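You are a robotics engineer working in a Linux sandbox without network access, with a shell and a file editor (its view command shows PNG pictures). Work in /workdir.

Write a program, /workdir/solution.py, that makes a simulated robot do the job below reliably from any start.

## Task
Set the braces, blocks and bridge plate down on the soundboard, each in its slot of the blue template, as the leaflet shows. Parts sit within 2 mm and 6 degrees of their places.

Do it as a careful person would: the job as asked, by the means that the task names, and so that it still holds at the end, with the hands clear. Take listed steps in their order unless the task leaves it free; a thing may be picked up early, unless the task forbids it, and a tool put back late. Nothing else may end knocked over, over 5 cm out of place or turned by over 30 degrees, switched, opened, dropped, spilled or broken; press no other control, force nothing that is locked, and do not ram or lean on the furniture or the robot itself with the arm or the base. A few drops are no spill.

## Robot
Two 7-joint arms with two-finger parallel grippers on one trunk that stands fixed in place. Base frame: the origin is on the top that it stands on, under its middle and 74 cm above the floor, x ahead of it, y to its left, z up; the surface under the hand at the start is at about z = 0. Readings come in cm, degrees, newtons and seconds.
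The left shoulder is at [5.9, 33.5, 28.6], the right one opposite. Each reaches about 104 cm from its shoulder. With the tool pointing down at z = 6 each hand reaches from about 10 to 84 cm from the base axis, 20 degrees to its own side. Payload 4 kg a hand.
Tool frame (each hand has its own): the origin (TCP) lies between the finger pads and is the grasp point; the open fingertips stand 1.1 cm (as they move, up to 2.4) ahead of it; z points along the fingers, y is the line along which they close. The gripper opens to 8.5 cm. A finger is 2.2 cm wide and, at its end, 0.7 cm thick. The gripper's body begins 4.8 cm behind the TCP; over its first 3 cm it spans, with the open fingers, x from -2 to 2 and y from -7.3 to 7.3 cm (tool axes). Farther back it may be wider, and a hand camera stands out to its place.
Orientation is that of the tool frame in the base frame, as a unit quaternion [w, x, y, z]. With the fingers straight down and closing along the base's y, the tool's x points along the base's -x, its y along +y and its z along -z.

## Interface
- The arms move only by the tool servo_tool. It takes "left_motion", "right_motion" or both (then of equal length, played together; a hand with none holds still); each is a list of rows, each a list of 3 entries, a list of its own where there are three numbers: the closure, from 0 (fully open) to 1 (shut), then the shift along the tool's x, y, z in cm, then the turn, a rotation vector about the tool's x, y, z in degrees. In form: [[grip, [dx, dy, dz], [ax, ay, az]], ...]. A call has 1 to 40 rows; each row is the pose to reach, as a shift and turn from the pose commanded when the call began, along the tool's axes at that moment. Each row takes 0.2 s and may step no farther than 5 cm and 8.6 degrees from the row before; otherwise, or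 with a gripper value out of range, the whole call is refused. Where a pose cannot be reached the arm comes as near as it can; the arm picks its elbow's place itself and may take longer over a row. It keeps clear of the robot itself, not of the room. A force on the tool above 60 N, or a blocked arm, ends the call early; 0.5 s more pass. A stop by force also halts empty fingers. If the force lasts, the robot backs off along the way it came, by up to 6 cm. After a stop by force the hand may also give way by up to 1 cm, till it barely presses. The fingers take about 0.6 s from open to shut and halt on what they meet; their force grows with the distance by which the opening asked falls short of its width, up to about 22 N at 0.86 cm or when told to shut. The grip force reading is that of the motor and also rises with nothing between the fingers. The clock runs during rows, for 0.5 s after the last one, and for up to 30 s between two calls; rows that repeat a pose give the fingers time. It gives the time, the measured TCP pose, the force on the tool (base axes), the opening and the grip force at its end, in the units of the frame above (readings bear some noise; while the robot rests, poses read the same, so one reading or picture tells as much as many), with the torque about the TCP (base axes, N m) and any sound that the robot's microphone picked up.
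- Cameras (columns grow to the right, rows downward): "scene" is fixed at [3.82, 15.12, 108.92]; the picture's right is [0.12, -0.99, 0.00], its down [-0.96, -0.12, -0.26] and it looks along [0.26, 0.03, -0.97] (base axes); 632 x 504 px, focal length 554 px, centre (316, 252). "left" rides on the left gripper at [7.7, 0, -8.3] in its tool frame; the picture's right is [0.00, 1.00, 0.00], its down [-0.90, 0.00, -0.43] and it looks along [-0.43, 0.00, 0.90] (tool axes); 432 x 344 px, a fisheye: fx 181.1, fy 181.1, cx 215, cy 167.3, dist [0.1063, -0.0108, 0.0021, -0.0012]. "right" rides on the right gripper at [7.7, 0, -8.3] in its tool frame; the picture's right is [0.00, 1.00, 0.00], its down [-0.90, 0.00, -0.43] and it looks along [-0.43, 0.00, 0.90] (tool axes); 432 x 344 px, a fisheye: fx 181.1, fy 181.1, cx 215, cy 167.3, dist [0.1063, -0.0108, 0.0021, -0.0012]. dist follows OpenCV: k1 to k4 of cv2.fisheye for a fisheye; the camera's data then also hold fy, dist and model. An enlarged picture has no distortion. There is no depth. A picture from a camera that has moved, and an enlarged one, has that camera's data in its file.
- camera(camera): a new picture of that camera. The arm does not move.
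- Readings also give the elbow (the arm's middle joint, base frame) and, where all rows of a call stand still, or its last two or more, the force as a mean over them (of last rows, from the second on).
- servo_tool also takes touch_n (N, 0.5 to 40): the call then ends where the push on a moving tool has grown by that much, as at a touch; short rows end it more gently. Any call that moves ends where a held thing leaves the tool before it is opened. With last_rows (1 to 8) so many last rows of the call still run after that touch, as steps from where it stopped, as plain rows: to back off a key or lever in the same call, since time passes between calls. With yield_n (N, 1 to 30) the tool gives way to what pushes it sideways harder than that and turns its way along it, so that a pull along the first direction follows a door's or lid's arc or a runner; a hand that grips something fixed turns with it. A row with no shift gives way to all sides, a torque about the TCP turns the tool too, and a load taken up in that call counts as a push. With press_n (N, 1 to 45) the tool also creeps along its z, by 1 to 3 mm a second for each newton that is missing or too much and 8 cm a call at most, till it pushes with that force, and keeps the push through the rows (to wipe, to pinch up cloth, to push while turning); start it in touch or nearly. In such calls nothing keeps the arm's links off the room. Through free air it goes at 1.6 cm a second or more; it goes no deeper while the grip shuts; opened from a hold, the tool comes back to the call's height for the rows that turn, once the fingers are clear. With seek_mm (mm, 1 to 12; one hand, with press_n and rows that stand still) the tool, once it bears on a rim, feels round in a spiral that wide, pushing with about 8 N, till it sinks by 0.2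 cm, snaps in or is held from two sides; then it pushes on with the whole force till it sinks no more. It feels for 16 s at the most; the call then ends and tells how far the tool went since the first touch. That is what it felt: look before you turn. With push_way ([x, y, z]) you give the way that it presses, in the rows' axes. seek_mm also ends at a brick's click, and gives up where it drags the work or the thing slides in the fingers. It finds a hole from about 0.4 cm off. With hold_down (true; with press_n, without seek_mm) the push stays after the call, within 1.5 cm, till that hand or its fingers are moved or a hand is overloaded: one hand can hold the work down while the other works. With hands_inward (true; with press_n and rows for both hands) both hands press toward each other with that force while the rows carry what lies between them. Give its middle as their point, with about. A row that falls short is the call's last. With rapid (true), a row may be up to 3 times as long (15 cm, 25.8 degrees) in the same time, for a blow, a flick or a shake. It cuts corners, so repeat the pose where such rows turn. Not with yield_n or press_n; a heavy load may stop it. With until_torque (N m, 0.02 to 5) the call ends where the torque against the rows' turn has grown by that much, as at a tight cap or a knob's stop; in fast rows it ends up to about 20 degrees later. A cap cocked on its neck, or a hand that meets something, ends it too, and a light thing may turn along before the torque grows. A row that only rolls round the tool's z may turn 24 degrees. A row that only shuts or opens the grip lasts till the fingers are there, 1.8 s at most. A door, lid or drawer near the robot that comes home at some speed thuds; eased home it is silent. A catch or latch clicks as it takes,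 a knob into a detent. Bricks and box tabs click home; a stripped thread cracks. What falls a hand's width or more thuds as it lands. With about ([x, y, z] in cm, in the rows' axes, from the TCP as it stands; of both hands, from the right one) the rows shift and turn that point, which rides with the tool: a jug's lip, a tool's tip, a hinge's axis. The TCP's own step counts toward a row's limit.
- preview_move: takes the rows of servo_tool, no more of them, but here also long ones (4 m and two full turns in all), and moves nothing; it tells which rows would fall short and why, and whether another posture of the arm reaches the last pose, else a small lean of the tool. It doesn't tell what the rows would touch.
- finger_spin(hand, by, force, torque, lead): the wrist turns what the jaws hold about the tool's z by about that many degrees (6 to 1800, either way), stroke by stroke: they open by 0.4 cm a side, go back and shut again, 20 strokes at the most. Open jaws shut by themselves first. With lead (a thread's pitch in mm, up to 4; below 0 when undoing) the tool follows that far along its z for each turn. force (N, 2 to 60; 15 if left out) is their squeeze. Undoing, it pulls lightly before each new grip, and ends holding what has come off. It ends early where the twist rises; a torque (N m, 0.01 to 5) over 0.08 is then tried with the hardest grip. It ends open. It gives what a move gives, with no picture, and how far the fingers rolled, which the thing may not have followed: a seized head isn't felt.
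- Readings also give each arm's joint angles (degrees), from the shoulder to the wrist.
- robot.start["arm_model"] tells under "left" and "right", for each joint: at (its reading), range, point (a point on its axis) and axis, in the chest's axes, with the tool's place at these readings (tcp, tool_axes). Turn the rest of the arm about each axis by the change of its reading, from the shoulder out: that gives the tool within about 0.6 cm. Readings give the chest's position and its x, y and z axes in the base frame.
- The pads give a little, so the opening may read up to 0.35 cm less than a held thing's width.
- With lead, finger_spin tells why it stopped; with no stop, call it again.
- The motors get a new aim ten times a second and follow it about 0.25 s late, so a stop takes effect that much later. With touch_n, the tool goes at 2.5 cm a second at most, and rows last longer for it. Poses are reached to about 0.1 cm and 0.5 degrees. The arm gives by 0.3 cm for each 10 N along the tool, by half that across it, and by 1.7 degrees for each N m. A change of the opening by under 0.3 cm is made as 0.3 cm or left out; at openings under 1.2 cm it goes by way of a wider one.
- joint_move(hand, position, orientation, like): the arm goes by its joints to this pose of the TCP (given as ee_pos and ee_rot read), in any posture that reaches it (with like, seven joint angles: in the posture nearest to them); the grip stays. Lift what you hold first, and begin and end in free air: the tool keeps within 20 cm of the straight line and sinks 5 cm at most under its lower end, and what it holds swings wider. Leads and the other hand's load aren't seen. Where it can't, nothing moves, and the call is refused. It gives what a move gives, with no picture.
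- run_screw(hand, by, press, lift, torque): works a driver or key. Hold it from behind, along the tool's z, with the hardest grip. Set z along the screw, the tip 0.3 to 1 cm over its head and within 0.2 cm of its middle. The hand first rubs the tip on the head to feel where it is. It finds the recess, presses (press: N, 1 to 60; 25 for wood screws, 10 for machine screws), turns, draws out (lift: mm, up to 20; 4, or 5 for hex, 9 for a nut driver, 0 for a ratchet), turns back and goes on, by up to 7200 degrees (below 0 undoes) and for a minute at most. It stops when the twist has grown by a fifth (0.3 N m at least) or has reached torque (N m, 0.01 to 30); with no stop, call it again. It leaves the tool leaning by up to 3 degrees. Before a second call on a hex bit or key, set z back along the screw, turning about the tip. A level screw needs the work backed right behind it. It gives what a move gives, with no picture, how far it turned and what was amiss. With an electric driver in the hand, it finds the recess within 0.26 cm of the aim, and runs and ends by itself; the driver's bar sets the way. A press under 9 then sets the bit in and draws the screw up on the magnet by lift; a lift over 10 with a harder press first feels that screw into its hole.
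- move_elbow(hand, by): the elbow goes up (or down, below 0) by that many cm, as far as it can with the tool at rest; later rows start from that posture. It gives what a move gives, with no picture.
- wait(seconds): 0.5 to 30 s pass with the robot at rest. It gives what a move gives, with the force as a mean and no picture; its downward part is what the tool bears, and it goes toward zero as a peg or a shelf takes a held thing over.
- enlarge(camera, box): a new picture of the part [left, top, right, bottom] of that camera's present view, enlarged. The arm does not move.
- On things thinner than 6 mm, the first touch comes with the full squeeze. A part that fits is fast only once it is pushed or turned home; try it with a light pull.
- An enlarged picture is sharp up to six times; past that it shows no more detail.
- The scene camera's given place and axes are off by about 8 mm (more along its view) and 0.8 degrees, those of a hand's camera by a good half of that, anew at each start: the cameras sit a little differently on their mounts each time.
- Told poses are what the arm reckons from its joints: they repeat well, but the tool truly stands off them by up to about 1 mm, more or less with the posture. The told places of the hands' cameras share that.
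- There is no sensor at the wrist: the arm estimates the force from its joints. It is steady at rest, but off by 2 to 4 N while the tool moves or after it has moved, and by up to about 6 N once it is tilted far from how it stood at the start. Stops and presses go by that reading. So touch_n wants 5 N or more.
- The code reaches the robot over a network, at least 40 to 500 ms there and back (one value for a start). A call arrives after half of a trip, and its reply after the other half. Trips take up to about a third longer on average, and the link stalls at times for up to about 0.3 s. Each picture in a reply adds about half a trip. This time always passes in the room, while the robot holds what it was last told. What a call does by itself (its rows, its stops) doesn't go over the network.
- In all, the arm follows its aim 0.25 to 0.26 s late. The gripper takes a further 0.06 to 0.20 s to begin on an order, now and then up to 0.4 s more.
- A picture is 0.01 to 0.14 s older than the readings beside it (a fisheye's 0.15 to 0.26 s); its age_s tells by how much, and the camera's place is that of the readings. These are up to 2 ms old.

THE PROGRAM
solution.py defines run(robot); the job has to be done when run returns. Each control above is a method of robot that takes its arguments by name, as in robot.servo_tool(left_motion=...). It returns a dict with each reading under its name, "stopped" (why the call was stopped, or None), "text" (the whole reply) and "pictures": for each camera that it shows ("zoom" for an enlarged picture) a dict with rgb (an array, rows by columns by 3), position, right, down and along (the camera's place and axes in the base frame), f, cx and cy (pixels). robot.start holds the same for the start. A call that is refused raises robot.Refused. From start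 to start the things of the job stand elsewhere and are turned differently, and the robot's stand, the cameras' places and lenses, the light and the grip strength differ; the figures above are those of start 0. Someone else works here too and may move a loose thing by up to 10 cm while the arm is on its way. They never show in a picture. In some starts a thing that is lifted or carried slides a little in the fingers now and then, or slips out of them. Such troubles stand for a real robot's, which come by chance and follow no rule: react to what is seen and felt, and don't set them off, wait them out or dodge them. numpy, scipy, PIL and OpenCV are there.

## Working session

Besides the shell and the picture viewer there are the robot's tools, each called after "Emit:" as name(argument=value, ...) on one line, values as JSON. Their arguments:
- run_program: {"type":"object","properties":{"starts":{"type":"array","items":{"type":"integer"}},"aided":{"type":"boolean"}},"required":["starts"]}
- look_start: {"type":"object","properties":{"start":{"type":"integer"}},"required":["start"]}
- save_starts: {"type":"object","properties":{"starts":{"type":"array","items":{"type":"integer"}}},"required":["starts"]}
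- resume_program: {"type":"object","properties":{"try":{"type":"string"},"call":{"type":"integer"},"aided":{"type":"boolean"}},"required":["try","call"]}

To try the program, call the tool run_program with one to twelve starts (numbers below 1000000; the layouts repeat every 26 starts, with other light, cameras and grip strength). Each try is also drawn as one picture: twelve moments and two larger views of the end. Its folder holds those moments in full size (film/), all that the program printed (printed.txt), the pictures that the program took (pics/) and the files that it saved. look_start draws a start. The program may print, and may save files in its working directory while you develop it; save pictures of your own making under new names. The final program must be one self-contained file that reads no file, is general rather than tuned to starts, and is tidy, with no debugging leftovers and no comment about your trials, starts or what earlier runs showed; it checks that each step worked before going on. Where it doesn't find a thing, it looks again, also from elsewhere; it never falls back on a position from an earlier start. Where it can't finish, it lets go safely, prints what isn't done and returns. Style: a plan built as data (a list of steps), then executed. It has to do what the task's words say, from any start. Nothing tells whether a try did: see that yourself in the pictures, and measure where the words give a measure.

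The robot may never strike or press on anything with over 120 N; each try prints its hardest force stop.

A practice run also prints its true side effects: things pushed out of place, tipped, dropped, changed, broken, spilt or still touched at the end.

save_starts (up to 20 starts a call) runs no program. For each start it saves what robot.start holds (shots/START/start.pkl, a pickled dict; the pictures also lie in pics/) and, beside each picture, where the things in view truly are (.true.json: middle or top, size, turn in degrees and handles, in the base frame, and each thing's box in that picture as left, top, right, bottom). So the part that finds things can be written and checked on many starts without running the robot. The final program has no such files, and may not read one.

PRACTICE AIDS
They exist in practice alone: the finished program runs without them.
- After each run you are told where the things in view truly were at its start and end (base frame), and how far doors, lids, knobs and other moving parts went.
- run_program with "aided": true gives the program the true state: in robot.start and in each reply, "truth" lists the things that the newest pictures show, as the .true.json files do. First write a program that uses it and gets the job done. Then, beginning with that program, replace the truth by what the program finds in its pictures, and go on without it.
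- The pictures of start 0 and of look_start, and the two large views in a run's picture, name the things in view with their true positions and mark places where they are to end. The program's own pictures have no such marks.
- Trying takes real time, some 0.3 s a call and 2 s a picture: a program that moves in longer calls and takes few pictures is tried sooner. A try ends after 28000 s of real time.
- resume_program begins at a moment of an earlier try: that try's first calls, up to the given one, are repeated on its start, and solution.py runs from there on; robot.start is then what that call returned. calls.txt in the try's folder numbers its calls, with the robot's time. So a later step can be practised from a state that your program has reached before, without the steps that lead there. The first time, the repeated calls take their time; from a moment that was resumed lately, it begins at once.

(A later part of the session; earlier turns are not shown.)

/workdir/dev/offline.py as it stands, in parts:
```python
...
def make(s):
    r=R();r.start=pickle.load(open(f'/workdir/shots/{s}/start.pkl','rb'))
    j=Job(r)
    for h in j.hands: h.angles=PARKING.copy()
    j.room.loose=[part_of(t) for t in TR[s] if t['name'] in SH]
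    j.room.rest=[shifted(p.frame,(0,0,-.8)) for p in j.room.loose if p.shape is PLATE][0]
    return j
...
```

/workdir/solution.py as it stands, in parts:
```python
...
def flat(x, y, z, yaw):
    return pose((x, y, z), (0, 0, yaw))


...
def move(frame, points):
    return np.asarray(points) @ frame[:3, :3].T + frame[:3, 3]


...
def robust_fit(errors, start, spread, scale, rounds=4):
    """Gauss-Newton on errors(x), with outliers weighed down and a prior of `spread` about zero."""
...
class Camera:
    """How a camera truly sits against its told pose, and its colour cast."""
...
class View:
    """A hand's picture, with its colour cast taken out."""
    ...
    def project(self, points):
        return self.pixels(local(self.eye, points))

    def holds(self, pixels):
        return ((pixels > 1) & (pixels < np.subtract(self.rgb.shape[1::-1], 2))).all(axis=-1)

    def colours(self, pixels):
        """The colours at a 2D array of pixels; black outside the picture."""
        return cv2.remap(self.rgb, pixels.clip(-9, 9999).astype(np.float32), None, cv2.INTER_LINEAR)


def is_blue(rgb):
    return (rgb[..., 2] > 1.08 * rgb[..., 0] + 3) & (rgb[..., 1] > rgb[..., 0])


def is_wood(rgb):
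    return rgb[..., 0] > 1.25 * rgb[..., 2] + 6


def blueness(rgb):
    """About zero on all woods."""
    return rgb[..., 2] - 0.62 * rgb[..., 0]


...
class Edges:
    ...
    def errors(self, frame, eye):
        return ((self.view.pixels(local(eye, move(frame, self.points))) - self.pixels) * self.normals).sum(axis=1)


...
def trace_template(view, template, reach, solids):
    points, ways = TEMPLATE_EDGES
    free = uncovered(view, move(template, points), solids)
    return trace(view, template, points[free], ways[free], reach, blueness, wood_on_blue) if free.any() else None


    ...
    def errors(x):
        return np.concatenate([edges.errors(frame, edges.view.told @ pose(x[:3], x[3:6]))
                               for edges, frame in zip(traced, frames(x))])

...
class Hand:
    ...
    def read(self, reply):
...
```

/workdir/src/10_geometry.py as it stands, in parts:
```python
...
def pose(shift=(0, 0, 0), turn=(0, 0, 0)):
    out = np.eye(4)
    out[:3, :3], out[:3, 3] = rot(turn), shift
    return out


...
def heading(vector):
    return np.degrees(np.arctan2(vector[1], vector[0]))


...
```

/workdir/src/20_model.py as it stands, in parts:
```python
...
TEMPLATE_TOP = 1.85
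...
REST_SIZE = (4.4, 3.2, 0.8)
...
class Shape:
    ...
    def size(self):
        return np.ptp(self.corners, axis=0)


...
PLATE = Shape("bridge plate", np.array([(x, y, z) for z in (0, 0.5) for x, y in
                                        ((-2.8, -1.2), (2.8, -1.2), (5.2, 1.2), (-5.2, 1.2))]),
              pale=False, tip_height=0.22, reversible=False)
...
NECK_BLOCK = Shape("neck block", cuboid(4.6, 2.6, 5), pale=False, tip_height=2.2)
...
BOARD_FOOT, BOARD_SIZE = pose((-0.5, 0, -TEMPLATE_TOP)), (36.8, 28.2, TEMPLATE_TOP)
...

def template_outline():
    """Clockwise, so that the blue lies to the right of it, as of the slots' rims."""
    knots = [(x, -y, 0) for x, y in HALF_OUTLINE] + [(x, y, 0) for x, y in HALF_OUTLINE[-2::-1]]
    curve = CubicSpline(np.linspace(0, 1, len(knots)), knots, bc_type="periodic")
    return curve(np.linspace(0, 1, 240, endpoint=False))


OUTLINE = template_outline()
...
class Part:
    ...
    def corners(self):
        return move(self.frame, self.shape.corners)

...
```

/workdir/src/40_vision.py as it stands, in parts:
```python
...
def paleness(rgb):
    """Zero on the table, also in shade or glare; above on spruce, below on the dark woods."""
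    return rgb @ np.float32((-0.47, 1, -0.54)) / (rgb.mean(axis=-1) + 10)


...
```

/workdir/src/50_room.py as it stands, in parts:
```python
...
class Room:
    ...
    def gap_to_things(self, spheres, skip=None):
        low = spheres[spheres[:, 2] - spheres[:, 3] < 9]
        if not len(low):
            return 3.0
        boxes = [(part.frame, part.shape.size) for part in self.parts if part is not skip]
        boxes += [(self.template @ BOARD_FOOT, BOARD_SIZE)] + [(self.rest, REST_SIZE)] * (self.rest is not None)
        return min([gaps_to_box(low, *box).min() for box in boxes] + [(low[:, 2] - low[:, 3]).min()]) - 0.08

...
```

```bash
cd /workdir; cat src/70_grasp.py src/80_job.py; cat dev/offline.py dev/survey_run.py dev/mont.py dev/build.sh
```

```text
# ---------------------------------------------------------------- choosing a grasp

SWIVELS = (0, 30, -30, 60, -60, 90, -90)
HOVER_FLOOR = TRAVEL_FLOOR + 1.5


def tool_turn(yaw, pitch=0, roll=0):
    """Fingers down, the camera on the side facing away from `yaw`; with pitch above 0 it is on top."""
    return flat(0, 0, 0, yaw) @ POINTING_DOWN @ pose(turn=(0, pitch, 0)) @ pose(turn=(roll, 0, 0))


@dataclass(eq=False)
class Grasp:
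    tool: np.ndarray  # in the part's frame
    width: float
    cost: float
    square: bool      # the pads lie flat on the part, so that it stays as it stood


@functools.cache
def side_grasps(shape):
    """The ways to take a standing part by its sides, the plainest first."""
    length, width, _ = shape.size
    farthest = np.abs(shape.corners[-4:, 0]).min() - (0.4 if shape.pale else 1.2)
    grasps = []
    for yaw, pitch, roll, shift in itertools.product(
            (0, 180), (0, 12, -12, 22, -22, 32, 42, 52, 62), (0, 12, -12, 22, -22, 30, -30),
            (0, 0.5, -0.5, 1.5, -1.5, 3, -3, 5, -5, 7.5, -7.5)):
        if abs(shift) > farthest or (0 < abs(shift) < 1 and length > 5):
            continue
        turn, tip = tool_turn(yaw, pitch, roll), tip_reach(width)
        tips = move(turn, [(x * PAD_WIDTH / 2, y * width / 2, tip) for x in (-1, 1) for y in (-1, 1)])
        bearing = move(turn, (-np.clip(pitch / 30, -0.7, 0.7), 0, tip))
        low = min(shape.tip_height, 0.45) if roll and shape.pale else shape.tip_height
        tool = shifted(turn, (shift - bearing[0], -bearing[1], low - tips[:, 2].min()))
        cost = abs(pitch) / (10 if pitch > 0 else 6) + abs(shift) / 2 + abs(roll) / 3
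        grasps.append(Grasp(tool, width, cost, roll == 0))
    return sorted(grasps, key=lambda grasp: grasp.cost)


@dataclass
class Reach:
    """How a hand gets down to a pose: from `hover`, in the posture `angles`, with that opening."""
    tool: np.ndarray
    hover: np.ndarray
    angles: np.ndarray
    opening: float


def plan_reach(room, hand, part, frame, grasp):
    """How the hand can take or leave the part at `frame` with that grasp; or None."""
    tool = frame @ grasp.tool
    for play in (1.4, 1.0, 0.7):
        fingers = hand_shape(round(grasp.width + play, 1))
        if room.gap_to_things(placed(tool, fingers), skip=part) > (0 if play < 1 else 0.03):
            break
    else:
        return None
    riding = np.vstack([fingers, placed(inv(grasp.tool), part_shape(part.shape))])
    spheres = placed(tool, riding)
    hover = raised(tool, HOVER_FLOOR - (spheres[:, 2] - spheres[:, 3]).min())
    if room.gap_to_furniture(placed(tool, fingers)) < 0:
        return None
    for swivel in SWIVELS:
        low = hand.chain.posture(tool, swivel)
        high = None if low is None else hand.chain.follow(hover, low)
        if high is not None and hand.chain.slack(high) > 2:
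            body = hand.chain.body([low, (low + high) / 2, high], fingers).reshape(-1, 4)
            if room.gap_to_furniture(body) > 0:
                return Reach(tool, hover, high, grasp.width + play)
    return None


def release_frame(shape, seat):
    """Where the part is let go: in its seat, or as deep as the fingertips let it."""
    return raised(seat, max(0, SLOT_DEPTH + 0.1 - shape.tip_height))


def plan_setting(room, hands, part, seat):
    """Yields hand, grasp and both reaches that take the part straight to its seat, the best first."""
    seats = [seat, seat @ HALF_TURN] if part.shape.reversible else [seat]
    square = [grasp for grasp in side_grasps(part.shape) if grasp.square]
    offers = [(grasp.cost + 2.5 * rank, rank, grasp) for rank in range(len(hands)) for grasp in square]
    for _, tier in itertools.groupby(sorted(offers, key=lambda offer: offer[:2]), key=lambda offer: offer[:2]):
        plans = []
        for _, rank, grasp in tier:
            hand = hands[rank]
            pick = plan_reach(room, hand, part, part.frame, grasp)
            puts = [plan_reach(room, hand, part, release_frame(part.shape, goal), grasp) for goal in seats if pick]
            plans += [(hand, grasp, pick, put) for put in puts if put]
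        yield from sorted(plans, key=lambda plan: abs(plan[2].angles - plan[3].angles).max()
                          + abs(plan[2].angles - plan[0].angles).max() / 2)


# ---------------------------------------------------------------- the job

class Job:
    def __init__(self, robot):
        self.robot = robot
        self.hands = [Hand(robot, name) for name in ("left", "right")]
        self.overviews = [View(robot.start["pictures"][hand.name], hand.camera, hand.tool) for hand in self.hands]
        template = spot_template(self.overviews)
        self.room = Room(self.hands, template, Walls(self.overviews, template))

    def travel(self, hand, angles, goal=None):
        stops = self.room.route(hand, angles)
        if stops is None:
            raise Trouble(f"the {hand.name} arm has no free way")
        for stop in stops:
            hand.swing(stop, goal if stop is angles and goal is not None else hand.chain.forward(stop)[0])

    def park(self, hand):
        if abs(hand.angles - PARKING).max() > 15:
            self.travel(hand, PARKING)

    def viewpoint(self, hand, target, distance, yaws, leans=((0, 0), (20, 0), (-15, 0), (35, 0))):
        """The posture nearest the present one from which the camera sees the target; or None."""
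        for (pitch, roll), swivel in itertools.product(leans, SWIVELS[:3]):
            goals = [pose(target) @ tool_turn(yaw, pitch, roll) @ pose(-LENS - (0, 0, distance)) for yaw in yaws]
            postures = [hand.chain.posture(goal, swivel) for goal in goals
                        if self.room.gap_to_furniture(beads(move(goal, LENS), np.add(target, (0, 0, 2)), 0.5, 2)) > -1]
            postures = [angles for angles in postures if angles is not None
                        and self.room.gap_in_travel(hand, angles) > 0.5]
            if postures:
                return min(postures, key=lambda angles: abs(angles - hand.angles).max())
        return None

    def calibrate(self, hand):
        self.park(self.room.other(hand))
        views = []
        outward = heading(self.room.template[:3, 3] - hand.chain.shoulder)
        sides = [(-135, -6, 0), (-45, 5, 3), (45, -6, 0), (135, 5, -3)]
        for turn, x, y in sides:
            angles = self.viewpoint(hand, move(self.room.template, (x, y, 0)), 26,
                                    [outward + 180 + turn + by for by in (0, 20, -20)])
            if angles is not None:
                self.travel(hand, angles)
                zoom, whole = hand.look(WIDE_BOX, None)
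                views.append(zoom)
                self.overviews.append(whole)
        template = calibrate(views, self.room.template, [part.corners for part in self.room.parts])
        if template is None:
            raise Trouble("calibration")
        self.room.template, self.room.walls = template, Walls(self.overviews, template)
        hand.calibrated = True
import pickle,sys,time
sys.path.insert(0,'/workdir');sys.path.insert(0,'/workdir/dev')
from solution import *
np.set_printoptions(precision=1,suppress=True,linewidth=220)
TR=pickle.load(open('/workdir/dev/truth.pkl','rb'))
SH={s.shape.name:s.shape for s in PLAN}
class R: pass
def part_of(t):
    sh=SH[t['name']];return Part(sh,flat(*t['centre'][:2],t['foot_top_z'][0],t['yaw']+(90 if sh in(TAIL_BLOCK,NECK_BLOCK,PLATE) and t['size'][0]<t['size'][1] else 0)),True)
def make(s):
    r=R();r.start=pickle.load(open(f'/workdir/shots/{s}/start.pkl','rb'))
    j=Job(r)
    for h in j.hands: h.angles=PARKING.copy()
    j.room.loose=[part_of(t) for t in TR[s] if t['name'] in SH]
    j.room.rest=[shifted(p.frame,(0,0,-.8)) for p in j.room.loose if p.shape is PLATE][0]
    return j
def describe(g):
    z=g.tool[:3,2];return f'cost{g.cost:.1f} lean({np.degrees(np.arcsin(z[0])):.0f},{np.degrees(np.arcsin(z[1])):.0f}) x{g.tool[0,3]+2.4*z[0]:.1f}'

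import pickle,time
np.set_printoptions(precision=2,suppress=True,linewidth=220)
def run(robot):
    log=[]
    old=Hand.look
    def look(self,*b):
        v=old(self,*b)
        E=inv(self.tool)@v[0].told
        print('  look',self.name,self.tool[:3,3],self.angles,E[:3,3])
        for w in v: log.append((self.name,w.picture,self.tool,self.opening))
        return v
    Hand.look=look
    job=Job(robot)
    L,R=job.hands
    try:
        for h in (R,L):
            t=time.time()
            try: job.calibrate(h)
            except Trouble as e: print('trouble',e)
            print(h.name,h.camera.offset[:3,3],turn_of(h.camera.offset),job.room.template[:3,3],heading(job.room.template[:2,0]),job.room.walls.sides,time.time()-t)
        n=len(log)
        T=job.room.template
        for u,v in((-28,8),(-44,8),(-44,-12),(-28,-12),(-28,-30),(-44,-30),(-8,-26)):
            p=move(T,(u,v,-1.85))
            a=job.viewpoint(L,p,34,range(0,360,45))
            print(p,a)
            if a is not None:
                job.travel(L,a);L.look(WIDE_BOX)
    finally:
        pickle.dump(dict(log=log,cams={h.name:(h.camera.offset,h.camera.gains) for h in job.hands},template=job.room.template,n=n),open('log.pkl','wb'))
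import sys,glob,cv2,numpy as np
def mont(ims,cols,path,scale=1):
    H=max(i.shape[0] for i in ims);W=max(i.shape[1] for i in ims)
    rows=-(-len(ims)//cols);o=np.zeros((rows*H,cols*W,3),np.uint8)
    for k,i in enumerate(ims): o[k//cols*H:k//cols*H+i.shape[0],k%cols*W:k%cols*W+i.shape[1]]=i
    cv2.imwrite(path,cv2.resize(o,None,fx=scale,fy=scale,interpolation=cv2.INTER_CUBIC if scale>1 else cv2.INTER_AREA))
if __name__=='__main__':
    # mont.py rundir cols scale n1 n2 ...
    d=glob.glob(f'/workdir/runs/{sys.argv[1]}*')[0];ims=[]
    allf=sorted(glob.glob(d+'/pics/*.png'),key=lambda f:int(f.split('/')[-1].split('_')[0]))
    for a in sys.argv[4:]:
        lo,hi=(a.split('-')+[a])[:2]
        for f in allf:
            n=int(f.split('/')[-1].split('_')[0])
            if int(lo)<=n<=int(hi):
                im=cv2.imread(f);cv2.putText(im,str(n),(4,16),0,.5,(0,255,255));ims.append(im)
    mont(ims,int(sys.argv[2]),'/tmp/a.png',float(sys.argv[3]))
cd /workdir; cat src/[0-9]*.py > solution.py
```

View /workdir/start0/pics/000_scene.png

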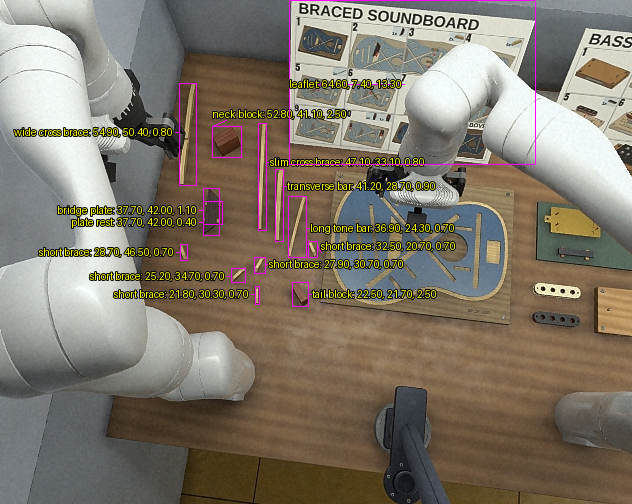

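```bash
cd /workdir; python3 - <<'E'
import pickle,numpy as np
np.set_printoptions(precision=1,suppress=True,linewidth=220)
TR=pickle.load(open('dev/truth.pkl','rb'))
B=pickle.load(open('dev/boards.pkl','rb'))
print(type(B), list(B.items())[:2] if isinstance(B,dict) else B[:2])
for t in TR[0]: print(t)
E
ls runs/010_start0 runs/010_start0/pics shots/0 shots/0/pics; cat dev/outline.py
```

```text
<class 'dict'> [(0, array([[-0. ,  1. ,  0. , 35.4],
       [-1. , -0. ,  0. , -1.4],
       [ 0. ,  0. ,  1. ,  1.9],
       [ 0. ,  0. ,  0. ,  1. ]])), (1, array([[ -0. ,   1. ,   0. ,  35.8],
       [ -1. ,  -0. ,   0. , -11.8],
       [  0. ,   0. ,   1. ,   1.9],
       [  0. ,   0. ,   0. ,   1. ]]))]
{'name': 'wide cross brace', 'centre': [54.9, 50.4, 0.8], 'size': [23.8, 0.9, 1.5], 'yaw': -176.0, 'tilt': 0, 'foot_top_z': [0.0, 1.5], 'box': [179, 83, 196, 185]}
{'name': 'slim cross brace', 'centre': [47.1, 33.1, 0.8], 'size': [23.8, 0.7, 1.5], 'yaw': 6.0, 'tilt': 0, 'foot_top_z': [0.0, 1.5], 'box': [258, 123, 266, 230]}
{'name': 'transverse bar', 'centre': [41.2, 28.7, 0.9], 'size': [15.6, 0.9, 1.7], 'yaw': 5.0, 'tilt': 0, 'foot_top_z': [0.0, 1.7], 'box': [275, 169, 283, 241]}
{'name': 'long tone bar', 'centre': [36.9, 24.3, 0.7], 'size': [13.3, 0.6, 1.4], 'yaw': -6.0, 'tilt': 0, 'foot_top_z': [0.0, 1.4], 'box': [288, 196, 306, 257]}
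{'name': 'short tone bar', 'centre': [7.1, 46.7, 0.7], 'size': [10.0, 0.6, 1.4], 'yaw': -133.0, 'tilt': 0, 'foot_top_z': [0.0, 1.4]}
{'name': 'short brace', 'centre': [51.7, 9.5, 0.7], 'size': [3.4, 0.6, 1.3], 'yaw': 95.0, 'tilt': 0, 'foot_top_z': [0.0, 1.3]}
{'name': 'short brace', 'centre': [21.8, 30.3, 0.7], 'size': [3.4, 0.6, 1.3], 'yaw': -173.0, 'tilt': 0, 'foot_top_z': [0.0, 1.3], 'box': [255, 286, 259, 304]}
{'name': 'short brace', 'centre': [25.2, 34.7, 0.7], 'size': [3.4, 0.6, 1.3], 'yaw': -39.0, 'tilt': 0, 'foot_top_z': [0.0, 1.3], 'box': [231, 268, 245, 282]}
{'name': 'short brace', 'centre': [28.7, 46.5, 0.7], 'size': [3.4, 0.6, 1.3], 'yaw': 26.0, 'tilt': 0, 'foot_top_z': [0.0, 1.3], 'box': [180, 244, 187, 260]}
{'name': 'short brace', 'centre': [32.5, 20.7, 0.7], 'size': [3.4, 0.6, 1.3], 'yaw': 29.0, 'tilt': 0, 'foot_top_z': [0.0, 1.3], 'box': [308, 241, 317, 257]}
{'name': 'short brace', 'centre': [27.9, 30.7, 0.7], 'size': [3.4, 0.6, 1.3], 'yaw': -22.0, 'tilt': 0, 'foot_top_z': [0.0, 1.3], 'box': [254, 257, 265, 273]}
{'name': 'neck block', 'centre': [52.8, 41.1, 2.5], 'size': [2.6, 4.6, 5.0], 'yaw': 39.0, 'tilt': 0, 'foot_top_z': [0.0, 5.0], 'box': [212, 126, 241, 157]}
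{'name': 'tail block', 'centre': [22.5, 21.7, 2.5], 'size': [1.4, 3.8, 5.0], 'yaw': -53.0, 'tilt': 0, 'foot_top_z': [0.0, 5.0], 'box': [292, 282, 308, 306]}
{'name': 'bridge plate', 'centre': [37.7, 42.0, 1.1], 'size': [2.4, 10.4, 0.5], 'yaw': -87.0, 'tilt': 0, 'foot_top_z': [0.8, 1.3], 'box': [203, 188, 219, 235]}
{'name': 'leaflet', 'centre': [64.6, 7.4, 13.3], 'size': [42.0, 19.3, 26.5], 'yaw': -90.0, 'tilt': 0, 'foot_top_z': [0.0, 26.5], 'box': [289, 0, 535, 164]}
{'name': 'plate rest', 'centre': [37.7, 42.0, 0.4], 'size': [3.2, 4.4, 0.8], 'yaw': -87.0, 'tilt': 0, 'foot_top_z': [0.0, 0.8], 'box': [203, 201, 222, 224]}
runs/010_start0:
calls.txt
film
film.png
log.pkl
pics
printed.txt
solution.py

runs/010_start0/pics:
000_left.json
000_left.png
000_right.json
000_right.png
000_scene.json
000_scene.png
006_zoom.json
006_zoom.png
007_right.json
007_right.png
011_zoom.json
011_zoom.png
012_right.json
012_right.png
016_zoom.json
016_zoom.png
017_right.json
017_right.png
021_zoom.json
021_zoom.png
022_right.json
022_right.png
028_zoom.json
028_zoom.png
029_left.json
029_left.png
033_zoom.json
033_zoom.png
034_left.json
034_left.png
038_zoom.json
038_zoom.png
039_left.json
039_left.png
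043_zoom.json
043_zoom.png
044_left.json
044_left.png
048_zoom.json
048_zoom.png
051_zoom.json
051_zoom.png
055_zoom.json
055_zoom.png
059_zoom.json
059_zoom.png
065_zoom.json
065_zoom.png

shots/0:
pics
start.pkl

shots/0/pics:
000_left.json
000_left.png
000_left.true.json
000_right.json
000_right.png
000_right.true.json
000_scene.json
000_scene.png
000_scene.true.json
import re
src=open('dev/ba.py').read().split("x=x0.copy()")[0];exec(src)
from scipy.interpolate import CubicSpline
x=pickle.load(open('/tmp/ba.pkl','rb'))
th=np.radians(np.arange(0,360,1.));c=np.array([-3,0]);D=np.c_[np.cos(th),np.sin(th)]
rs=np.arange(22,5,-.01);out=[]
for k,p in views:
    P=(c+D[:,None]*rs[None,:,None]).reshape(-1,2);uv=proj(x,k,p,world(x,P)).reshape(len(th),len(rs),2).astype('f4')
    col=cv2.remap(p['rgb'].astype('f4'),uv[...,0],uv[...,1],cv2.INTER_LINEAR);g=col[...,2]-.55*col[...,0]
    blue=(col[...,2]>col[...,0]*1.15)&(col[...,2]>60);ok=(uv.min(-1)>2)&(uv.max(-1)<429);row=np.full(len(th),np.nan)
    cpos=cam(x,k,p)[0]
    for i in range(len(th)):
        j=np.argmax(blue[i])
        if j<30 or j>len(rs)-40 or not ok[i,j-30:j+30].all():continue
        if col[i,j-28:j-18,0].mean()<1.3*col[i,j-28:j-18,2].mean():continue
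        hi=g[i,j+15:j+25].mean();lo=g[i,j-28:j-18].mean();jj=j-20+np.argmax(g[i,j-20:j+20]>(hi+lo)/2);row[i]=rs[jj]+.005
    out.append(row)
r=np.nanmedian(out,0);print(np.nanmedian(abs(np.array(out)-r)),np.nanmax(abs(r[1:]-r[:0:-1])))
half=np.r_[r[0],np.nanmean([r[1:180],r[:180:-1]],0),r[180]];P=c+D[:181]*half[:,None]
def curve(k):
    pts=np.r_[k,k[-2::-1]*[1,-1]];return CubicSpline(np.arange(len(pts)),pts,bc_type='periodic')(np.linspace(0,len(pts)-1,3000))
s=np.r_[0,np.cumsum(np.linalg.norm(np.diff(P,axis=0),axis=1))]
for n in (12,15,18):
    k0=np.c_[[np.interp(np.linspace(0,s[-1],n),s,P[:,j]) for j in(0,1)]].T
    def f(z):
        k=k0+z.reshape(-1,2);k[[0,-1],1]=0;C=curve(k);a=np.unwrap(np.arctan2(C[:1500,1],C[:1500,0]+3));return np.r_[np.interp(th[:181],a,np.linalg.norm(C[:1500]-c,axis=1))-half,z*.01]
    z=least_squares(f,np.zeros(2*n));k=k0+z.x.reshape(-1,2);k[[0,-1],1]=0;print(n,np.std(z.fun[:181]),abs(z.fun[:181]).max(),[tuple(map(float,np.round(a,2))) for a in k])
```

```bash
cd /workdir; sh dev/build.sh; cat > dev/logs.py <<'E'
import pickle,sys
sys.path.insert(0,'/workdir');sys.path.insert(0,'/workdir/dev')
from solution import *
def load(path):
    d=pickle.load(open(path,'rb'));cams={}
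    views=[]
    for h,p,tool,op in d['log']:
        if h not in cams:
            c=Camera(p);c.offset,c.gains=d['cams'][h];cams[h]=c
        v=View(p,cams[h],tool);v.hand=h;v.opening=op;views.append(v)
    return d,views
E
cat > dev/outline2.py <<'E'
exec(open('/workdir/dev/logs.py').read())
from scipy.optimize import least_squares
th=np.radians(np.arange(0,360,1.));c=np.array([-3,0]);D=np.c_[np.cos(th),np.sin(th)]
rs=np.arange(22,5,-.01);out=[]
for s in (0,2,3):
    d,views=load(f'/workdir/runs/010_start{s}/log.pkl')
    for v in views[:d['n']]:
        if v.picture.get('model')=='fisheye':continue
        T=d['template']
        e=trace_template(v,T,.25,[])
        x=robust_fit(lambda x:e.errors(T@flat(x[0],x[1],0,x[2]),v.eye),np.zeros(3),[1,1,1],.02)
        T=T@flat(x[0],x[1],0,x[2])
        P=(c+D[:,None]*rs[None,:,None]);P=np.dstack([P,np.zeros(P.shape[:2])]);uv=v.project(move(T,P))
        col=v.colours(uv);g=blueness(col);blue=is_blue(col);ok=v.holds(uv);row=np.full(len(th),np.nan)
        for i in range(len(th)):
            j=np.argmax(blue[i])
            if j<40 or j>len(rs)-40 or not ok[i,j-40:j+30].all():continue
            if not is_wood(col[i,j-38:j-28].mean(0)):continue
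            hi=g[i,j+15:j+25].mean();lo=g[i,j-38:j-28].mean();jj=j-28+np.argmax(g[i,j-28:j+20]>(hi+lo)/2);row[i]=rs[jj]+.005
        out.append(row)
r=np.nanmedian(out,0);print(np.nanmedian(abs(np.array(out)-r)),np.nanmax(abs(r[1:]-r[:0:-1])),np.isnan(r).sum())
half=np.r_[r[0],np.nanmean([r[1:180],r[:180:-1]],0),r[180]];P=c+D[:181]*half[:,None]
def curve(k):
    pts=np.r_[k,k[-2::-1]*[1,-1]];return CubicSpline(np.arange(len(pts)),pts,bc_type='periodic')(np.linspace(0,len(pts)-1,3000))
s=np.r_[0,np.cumsum(np.linalg.norm(np.diff(P,axis=0),axis=1))]
for n in (12,15,18):
    k0=np.c_[[np.interp(np.linspace(0,s[-1],n),s,P[:,j]) for j in(0,1)]].T
    def f(z):
        k=k0+z.reshape(-1,2);k[[0,-1],1]=0;C=curve(k);a=np.unwrap(np.arctan2(C[:1500,1],C[:1500,0]+3));return np.r_[np.interp(th[:181],a,np.linalg.norm(C[:1500]-c,axis=1))-half,z*.01]
    z=least_squares(f,np.zeros(2*n));k=k0+z.x.reshape(-1,2);k[[0,-1],1]=0;print(n,np.std(z.fun[:181]),abs(z.fun[:181]).max(),[tuple(map(float,np.round(a,2))) for a in k])
E
python3 dev/outline2.py
```

```text
0.03000000000000469 0.1100000000000172 0
12 0.007585934782053031 0.023604085467191283 [(16.3, 0.0), (16.04, 4.18), (14.13, 8.11), (9.36, 9.51), (3.91, 8.44), (-0.29, 9.32), (-3.97, 11.41), (-7.17, 12.47), (-10.8, 12.33), (-14.56, 10.15), (-16.89, 5.51), (-17.51, 0.0)]
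15 0.007038113601032959 0.02303959123857524 [(16.3, 0.0), (16.11, 3.71), (15.18, 6.77), (13.12, 8.79), (9.36, 9.51), (4.86, 8.59), (1.81, 8.54), (-1.12, 9.75), (-4.53, 11.69), (-7.88, 12.56), (-11.04, 12.27), (-14.11, 10.59), (-16.28, 7.34), (-17.29, 3.47), (-17.5, 0.0)]
18 0.006933277903182861 0.02216193701764979 [(16.3, 0.0), (16.24, 2.35), (15.81, 5.19), (14.16, 8.09), (10.88, 9.47), (7.9, 9.3), (5.74, 8.8), (2.92, 8.4), (-0.12, 9.23), (-2.96, 10.85), (-5.57, 12.1), (-8.54, 12.59), (-11.37, 12.17), (-13.81, 10.85), (-15.64, 8.65), (-16.79, 5.85), (-17.37, 2.87), (-17.51, 0.0)]
```

```bash
cd /workdir; python3 - <<'E'
import re
s=open('src/20_model.py').read()
a=s.index('BOARD_FOOT, BOARD_SIZE');b=s.index('def template_outline')
s=s[:a]+'''# The board, and on it the two bouts of the soundboard: the middle of the underside, and the size.
BOARD = [(pose((x, 0, -TEMPLATE_TOP)), size) for x, size in
         ((-0.5, (37, 28, 1.2)), (-8.5, (18.6, 25.8, TEMPLATE_TOP)), (8, (17.2, 19.8, TEMPLATE_TOP)))]
HALF_OUTLINE = [(16.3, 0), (16.04, 4.18), (14.13, 8.11), (9.36, 9.51), (3.91, 8.44), (-0.29, 9.32),
                (-3.97, 11.41), (-7.17, 12.47), (-10.8, 12.33), (-14.56, 10.15), (-16.89, 5.51), (-17.51, 0)]


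'''+s[b:]
open('src/20_model.py','w').write(s)
s=open('src/50_room.py').read()
s=s.replace("boxes += [(self.template @ BOARD_FOOT, BOARD_SIZE)] + [(self.rest, REST_SIZE)] * (self.rest is not None)","boxes += [(self.template @ foot, size) for foot, size in BOARD]\n        boxes += [(self.rest, REST_SIZE)] * (self.rest is not None)")
open('src/50_room.py','w').write(s)
E
sh dev/build.sh; cat > /tmp/d.py <<'E'
exec(open('/workdir/dev/offline.py').read())
im=np.full((2*620,2*620,3),255,np.uint8)
for s in range(26):
    j=make(s);T=j.room.template
    k={2:1,4:2}.get(s,0 if T[1,3]>-6 else 3)
    o=np.array([(k%2)*620,(k//2)*620])
    px=lambda P:(o+np.c_[(75-P[:,1])*4.5,(85-P[:,0])*4.5]).astype(np.int32)
    cv2.polylines(im,[px(move(T,OUTLINE))],True,(200,100,0))
    for p in j.room.loose: cv2.polylines(im,[px(p.corners[:4])],True,(0,0,0) if p.shape.pale else (0,0,200))
    for c in([5.9,33.5],[5.9,-33.5],[0,0]): cv2.circle(im,tuple(map(int,px(np.array([c]))[0])),22,(0,150,0))
    print(s,T[:2,3],np.round(heading(T[:2,0]),1),[round(x[1],1) for x in j.room.walls.sides])
cv2.imwrite('/tmp/a.png',im)
E
python3 /tmp/d.py; python3 dev/mont.py 010_start0 3 1 48-65; cp /tmp/a.png /tmp/b.png; python3 /tmp/d.py >/dev/null
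```

```text
0 [35.4 -1.4] -90.0 [np.float64(75.0), np.float64(55.0), np.float64(53.0)]
1 [ 35.8 -11.8] -90.0 [np.float64(75.0), np.float64(44.0), np.float64(73.0)]
2 [20.2 24.2] -90.0 [np.float64(59.5), np.float64(79.5), np.float64(46.0)]
3 [ 35.8 -11. ] -90.0 [np.float64(75.0), np.float64(44.5), np.float64(53.5)]
4 [36.2 28.6] -90.0 [np.float64(74.0), np.float64(84.5), np.float64(41.0)]
5 [ 35. -11.] -90.0 [np.float64(74.0), np.float64(45.5), np.float64(75.0)]
6 [ 35.4 -11. ] -90.0 [np.float64(73.5), np.float64(44.0), np.float64(75.0)]
7 [ 36.2 -10.6] -90.0 [np.float64(75.0), np.float64(45.0), np.float64(75.0)]
8 [35.4 -1. ] -90.0 [np.float64(74.0), np.float64(54.5), np.float64(71.0)]
9 [ 35.8 -11. ] -90.0 [np.float64(75.0), np.float64(44.0), np.float64(75.0)]
10 [ 35.8 -11.4] -90.0 [np.float64(74.0), np.float64(44.5), np.float64(75.0)]
11 [ 35.4 -11.4] -90.0 [np.float64(73.5), np.float64(44.5), np.float64(63.0)]
12 [ 35.8 -11.4] -90.0 [np.float64(74.0), np.float64(44.5), np.float64(75.0)]
13 [ 35.4 -11.8] -90.0 [np.float64(73.5), np.float64(44.0), np.float64(57.0)]
14 [35.8 -1.8] -90.0 [np.float64(73.5), np.float64(53.5), np.float64(70.0)]
15 [35.8 -1.4] -90.0 [np.float64(74.5), np.float64(54.5), np.float64(71.5)]
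16 [ 35.8 -11.4] -90.0 [np.float64(73.5), np.float64(43.5), np.float64(55.0)]
17 [35.8 -1.4] -90.0 [np.float64(74.5), np.float64(54.5), np.float64(55.0)]
18 [ 35.8 -11. ] -90.0 [np.float64(74.0), np.float64(44.0), np.float64(75.0)]
19 [ 35.8 -11.4] -90.0 [np.float64(74.0), np.float64(44.5), np.float64(62.5)]
20 [ 36.2 -11.4] -90.0 [np.float64(74.0), np.float64(43.5), np.float64(75.0)]
21 [35.4 -1.8] -90.0 [np.float64(73.5), np.float64(55.0), np.float64(50.5)]
22 [ 35.8 -10.6] -90.0 [np.float64(75.5), np.float64(44.5), np.float64(75.0)]
23 [36.2 -1.8] -90.0 [np.float64(74.0), np.float64(54.0), np.float64(70.5)]
24 [ 35.8 -11.4] -90.0 [np.float64(74.5), np.float64(45.5), np.float64(58.5)]
25 [ 35.4 -11.4] -90.0 [np.float64(74.5), np.float64(46.0), np.float64(67.5)]
```

View /tmp/a.png

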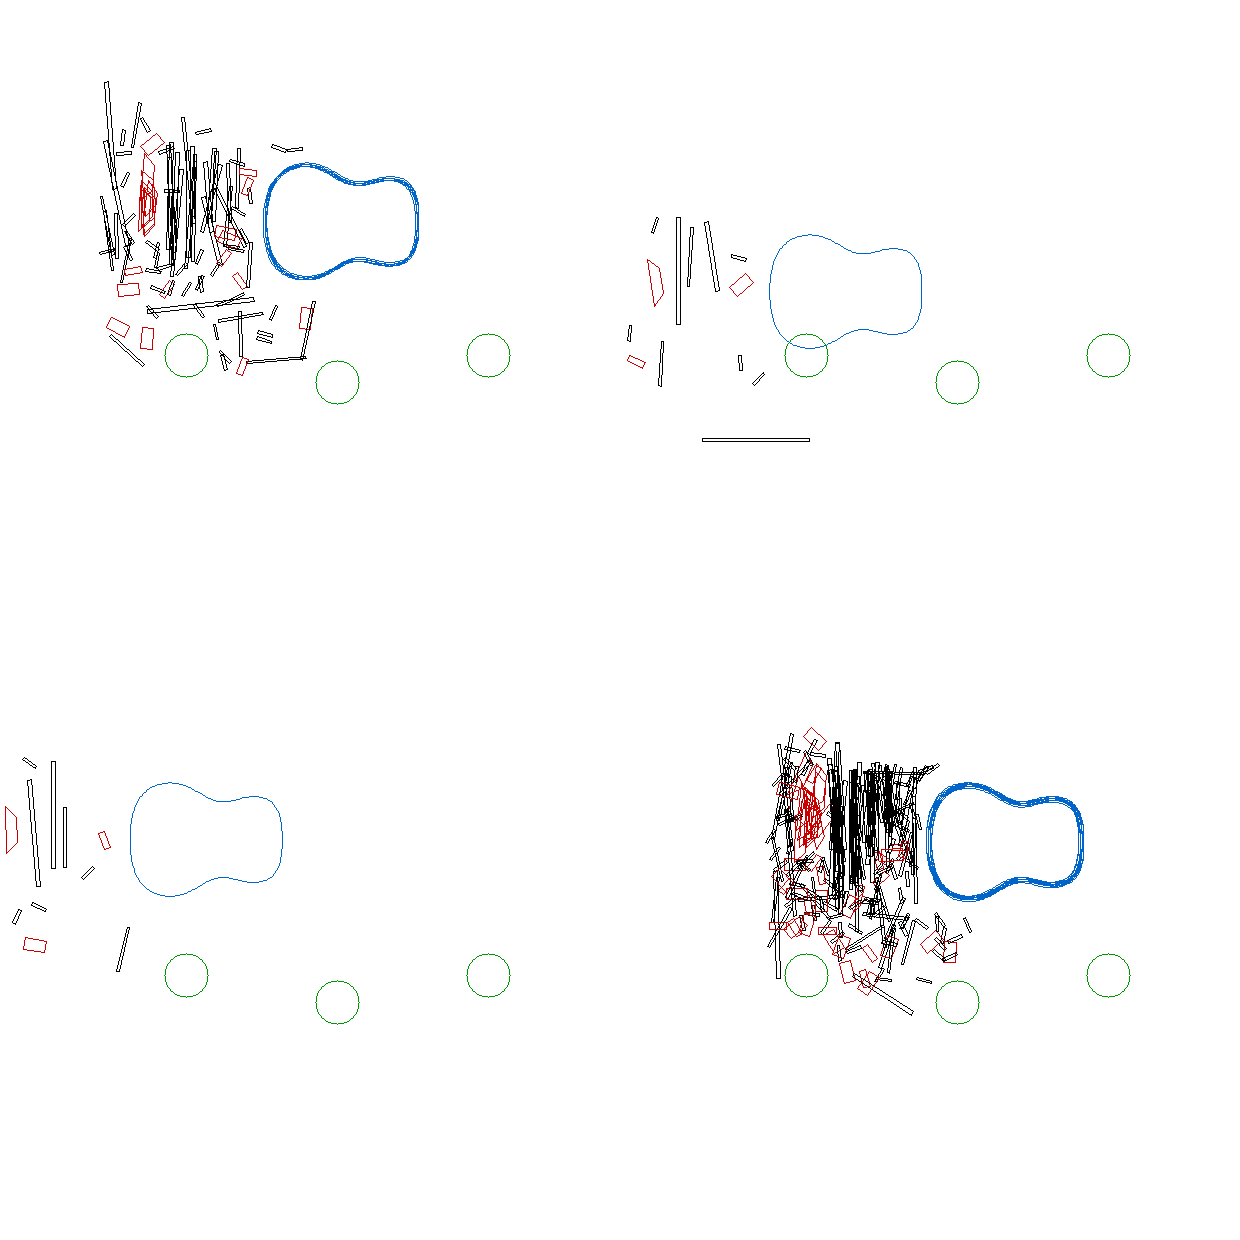

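View /tmp/b.png

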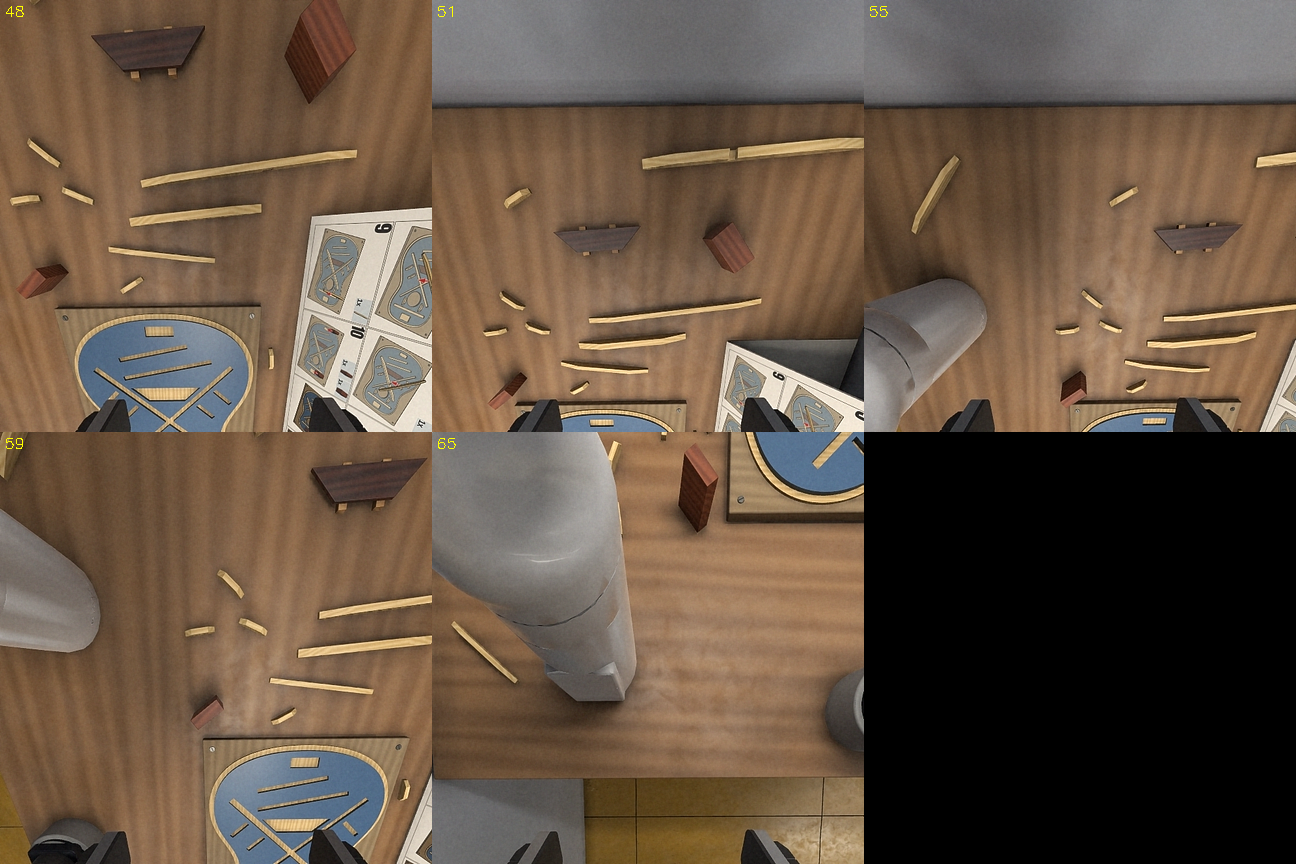

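```bash
cd /workdir; cat > /tmp/d.py <<'E'
exec(open('/workdir/dev/offline.py').read())
np.set_printoptions(precision=3)
for s in range(26):
    j=make(s);out=[]
    print(s,j.hands[0].chain.shoulder.round(1),end=' ')
    for v in j.overviews:
        for p in j.room.loose:
            if p.shape in(PLATE,NECK_BLOCK):
                c=v.project(move(p.frame,np.array([[(x,y,p.shape.size[2]) for x in(-1,0,1) for y in(-.3,0,.3)]])))
                if v.holds(c).all() and c[...,1].max()<190:
                    col=v.colours(c).mean((0,1));print(p.shape.name[:2],col.round(0),'%.3f %.2f'%(paleness(col),col[0]/col[2]),end=' | ')
    v=j.overviews[0];o=j.room.walls.sides[1][1]
    c=v.project(np.array([[(x,o+1,z) for x in (35,40,45) for z in(3,5)]]))
    if v.holds(c).all():col=v.colours(c).mean((0,1));print('wall',col.round(0),'%.3f %.2f'%(paleness(col),col[0]/col[2]),end='')
    print()
E
python3 /tmp/d.py
```

```text
0 [ 6.  33.  28.6] br [126. 110. 105.] -0.049 1.20 | br [69. 51. 48.] -0.116 1.44 | wall [163. 162. 166.] -0.021 0.98
1 [ 6.  33.  28.6] br [115.  95.  89.] -0.065 1.28 | br [103.  74.  67.] -0.117 1.54 | wall [136. 132. 132.] -0.024 1.03
2 [ 6.  33.  28.6] br [71. 58. 54.] -0.066 1.32 | ne [60. 37. 29.] -0.138 2.07 | wall [109. 110. 113.] -0.016 0.97
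3 [ 6.  33.  28.6] ne [134.  90.  73.] -0.120 1.84 | br [86. 72. 68.] -0.062 1.26 | br [70. 53. 51.] -0.104 1.38 | wall [129. 130. 133.] -0.019 0.97
4 [ 6.  33.  28.6] ne [139.  94.  80.] -0.128 1.74 | br [65. 47. 41.] -0.087 1.57 | wall [ 99.  99. 102.] -0.019 0.97
5 [ 6.  33.  28.6] br [97. 81. 77.] -0.062 1.26 | br [64. 45. 40.] -0.116 1.59 | wall [130. 130. 134.] -0.021 0.97
6 [ 6.  33.  28.6] ne [159. 107.  88.] -0.117 1.81 | br [98. 78. 72.] -0.069 1.36 | br [64. 48. 46.] -0.105 1.40 | wall [150. 146. 146.] -0.018 1.03
7 [ 6.  33.  28.6] ne [158. 113.  96.] -0.104 1.65 | ne [136.  82.  65.] -0.158 2.11 | br [75. 56. 53.] -0.104 1.43 | wall [146. 145. 147.] -0.017 0.99
8 [ 6.  33.  28.6] ne [154.  98.  76.] -0.131 2.02 | br [87. 70. 65.] -0.074 1.32 | br [58. 42. 39.] -0.115 1.48 | wall [134. 134. 137.] -0.024 0.98
9 [ 6.  33.  28.6] ne [114.  75.  62.] -0.127 1.82 | br [89. 71. 66.] -0.078 1.35 | ne [82. 49. 37.] -0.144 2.23 | br [63. 46. 42.] -0.090 1.51 | wall [131. 131. 133.] -0.018 0.99
10 [ 6.  33.  28.6] ne [130.  87.  72.] -0.123 1.81 | br [78. 61. 56.] -0.087 1.39 | ne [112.  87.  75.] -0.063 1.50 | br [112.  85.  65.] -0.024 1.71 | wall [132. 132. 134.] -0.020 0.99
11 [ 6.  33.  28.6] ne [149. 100.  83.] -0.122 1.81 | br [97. 77. 72.] -0.082 1.35 | ne [152.  91.  69.] -0.159 2.19 | br [94. 69. 65.] -0.114 1.43 | wall [155. 154. 155.] -0.017 1.00
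12 [ 6.  33.  28.6] ne [85. 53. 41.] -0.129 2.07 | ne [67. 39. 30.] -0.148 2.26 | br [60. 46. 43.] -0.095 1.41 | wall [81. 79. 79.] -0.013 1.02
13 [ 6.  33.  28.6] ne [136.  90.  74.] -0.126 1.84 | ne [113.  68.  52.] -0.152 2.18 | br [86. 62. 54.] -0.092 1.60 | wall [120. 117. 117.] -0.017 1.03
14 [ 6.  33.  28.6] ne [142.  91.  74.] -0.141 1.92 | br [97. 72. 58.] -0.061 1.66 | wall [117. 120. 126.] -0.023 0.93
15 [ 6.  33.  28.6] br [93. 82. 80.] -0.046 1.16 | ne [99. 60. 47.] -0.153 2.13 | br [63. 47. 43.] -0.108 1.46 | wall [116. 115. 117.] -0.019 0.99
16 [ 6.  33.  28.6] br [128. 104.  97.] -0.067 1.32 | br [97. 70. 61.] -0.095 1.58 | wall [184. 181. 182.] -0.020 1.01
17 [ 6.  33.  28.6] ne [101.  62.  47.] -0.141 2.13 | br [81. 64. 60.] -0.082 1.35 | ne [0. 1. 1.] -0.002 0.90 | br [52. 38. 37.] -0.110 1.42 | wall [114. 116. 118.] -0.011 0.96
18 [ 6.  33.  28.6] ne [178. 122. 100.] -0.109 1.78 | ne [157.  93.  71.] -0.160 2.22 | br [87. 65. 60.] -0.104 1.46 | wall [115. 112. 111.] -0.019 1.04
19 [ 6.  33.  28.6] ne [168. 117.  98.] -0.111 1.72 | br [93. 73. 68.] -0.086 1.35 | ne [106.  62.  47.] -0.160 2.26 | br [62. 46. 44.] -0.112 1.42 | wall [162. 164. 168.] -0.017 0.96
20 [ 6.  33.  28.6] br [79. 69. 65.] -0.037 1.21 | br [61. 45. 39.] -0.090 1.56 | wall [106. 106. 109.] -0.020 0.97
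21 [ 6.  33.  28.6] ne [164. 108.  89.] -0.130 1.85 | br [86. 67. 63.] -0.091 1.36 | ne [152.  96.  78.] -0.147 1.95 | br [75. 57. 53.] -0.101 1.42 | wall [110. 112. 113.] -0.010 0.97
22 [ 6.  33.  28.6] ne [115.  68.  51.] -0.150 2.25 | br [68. 51. 48.] -0.108 1.44 | wall [135. 137. 139.] -0.011 0.97
23 [ 6.  33.  28.6] ne [123.  78.  62.] -0.137 2.00 | br [85. 68. 65.] -0.083 1.30 | ne [1. 1. 1.] 0.010 1.42 | br [107.  81.  64.] -0.039 1.67 | wall [132. 132. 134.] -0.018 0.99
24 [ 6.  33.  28.6] ne [137.  86.  68.] -0.140 2.02 | br [111.  91.  85.] -0.065 1.30 | ne [98. 57. 43.] -0.160 2.26 | br [70. 52. 47.] -0.105 1.47 | wall [157. 156. 156.] -0.014 1.00
25 [ 6.  33.  28.6] ne [151.  99.  82.] -0.130 1.85 | br [91. 76. 71.] -0.058 1.28 | ne [144.  92.  75.] -0.144 1.92 | br [65. 48. 41.] -0.072 1.58 | wall [145. 146. 148.] -0.016 0.98
```

```bash
cd /workdir; python3 dev/mont.py 010_start2 4 0.8 0-100; python3 -c "
import pickle
for s in (0,2,4):
    d=pickle.load(open(f'shots/{s}/start.pkl','rb'));print(d['chest position'],d['chest axes'],d['arm_model']['left']['point'][:2])
"; cat runs/010_start2/printed.txt
```

```text
[0.02, -0.02, 28.6] [[1.0, 0.0004, 0.0], [-0.0004, 1.0, 0.0], [0.0, 0.0, 1.0]] [[6.0, 33.0, -12.83], [5.88, 33.52, 0.0]]
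[0.01, -0.01, 28.58] [[1.0, 0.0, 0.0], [0.0, 1.0, 0.0], [0.0, 0.0, 1.0]] [[6.0, 33.0, -12.83], [5.46, 33.03, 0.0]]
[0.01, -0.0, 28.57] [[1.0, 0.0004, 0.0], [-0.0004, 1.0, 0.0], [0.0, 0.0, 1.0]] [[6.0, 33.0, -12.83], [5.47, 33.05, 0.0]]
  look right [17.99 32.02 20.94] [  73.9   49.1    2.    50.6  -15.7   75.5 -108. ] [ 7.75 -0.03 -8.26]
  look right [15.67 17.74 19.57] [ 78.1  33.5  -1.4  81.4   0.6  65.3 -68.6] [ 7.73  0.03 -8.24]
  look right [21.71 22.59 19.54] [73.4 41.5 -1.5 66.3  1.1 72.3 26.2] [ 7.65  0.04 -8.21]
  look right [24.8  20.69 19.55] [ 68.7  40.2  -3.4  68.9   2.1  70.8 119.1] [ 7.66 -0.02 -8.24]
right [0.05 0.13 0.32] [-0.36 -0.05 -0.24] [20.76 23.78  1.85] -90.15280643151331 [(array([ 1., -0.,  0.]), np.float64(59.458450326698205)), (array([0., 1., 0.]), np.float64(79.62639844691732)), (array([-0., -1., -0.]), np.float64(68.53842748490459))] 13.011891841888428
  look left [27.25 33.97 19.56] [  3.   -4.1   5.8 133.7   0.3  50.5 149.7] [ 7.53  0.   -8.36]
  look left [24.68 26.45 19.57] [ 18.5  -6.2  -0.7 135.4   0.2  50.8  77.8] [ 7.61 -0.1  -8.36]
  look left [17.95 30.16 20.96] [  7.   -5.8  -2.8 134.4  -1.3  66.4  -1.9] [ 7.8  -0.08 -8.36]
  look left [16.81 11.14 19.53] [  42.4    1.   -20.8  129.     0.2   49.9 -146.3] [ 7.77  0.13 -8.32]
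left [-0.4  -0.03 -0.16] [ 0.22 -0.08  0.02] [20.78 23.96  1.85] -90.07287438329796 [(array([ 1., -0.,  0.]), np.float64(59.48532505046856)), (array([0., 1., 0.]), np.float64(80.06162232395506)), (array([-0., -1., -0.]), np.float64(68.51838710794547))] 14.34715485572815
[28.82 51.95  0.  ] [ -25.8     4.25    0.    111.99   -0.     63.76 -109.2 ]
  look left [34.22 46.5  25.67] [ -24.     4.2    2.1  112.1   -0.3   63.8 -108.5] [ 7.67  0.15 -8.32]
[28.84 67.95  0.  ] [-46.41  16.47   0.    96.54  -0.    66.99 -88.59]
  look left [34.29 62.52 25.69] [-45.6  16.5   1.2  96.5  -0.5  67.1 -88.2] [ 7.67  0.13 -8.35]
[ 8.84 67.97  0.  ] [ -73.45   10.99    0.    103.93   -0.     65.08 -106.54]
  look left [16.53 67.96 25.66] [ -75.6   11.    -2.3  104.     0.2   65.  -106.6] [ 7.55  0.07 -8.37]
[ 8.82 51.97  0.  ] [ -61.37   -9.18    0.    124.56   -0.     64.62 -118.63]
  look left [16.5  52.   25.71] [ -61.3   -9.1    0.1  124.5    0.    64.7 -118.5] [ 7.54  0.05 -8.36]
[-9.18 52.    0.  ] [-111.87  -11.09    0.    125.98    0.     65.11  -68.13]
  look left [-1.46 52.03 25.66] [-108.2  -11.     2.9  126.     0.6   65.2  -69.1] [ 7.57  0.05 -8.36]
[-9.16 68.    0.  ] [-102.25   10.04    0.    105.13   -0.     64.83  -77.74]
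  look left [-1.49 68.03 25.69] [-101.1    9.9    1.2  105.3    0.    64.6  -77.8] [ 7.54  0.03 -8.35]
[-5.21 31.99  0.  ] [-165.49  -16.09    0.    129.25    0.     66.84 -149.51]
  look left [-10.63  37.41  25.63] [-161.7  -16.2    2.8  129.4    0.8   66.8 -150.7] [ 7.71 -0.11 -8.38]
```

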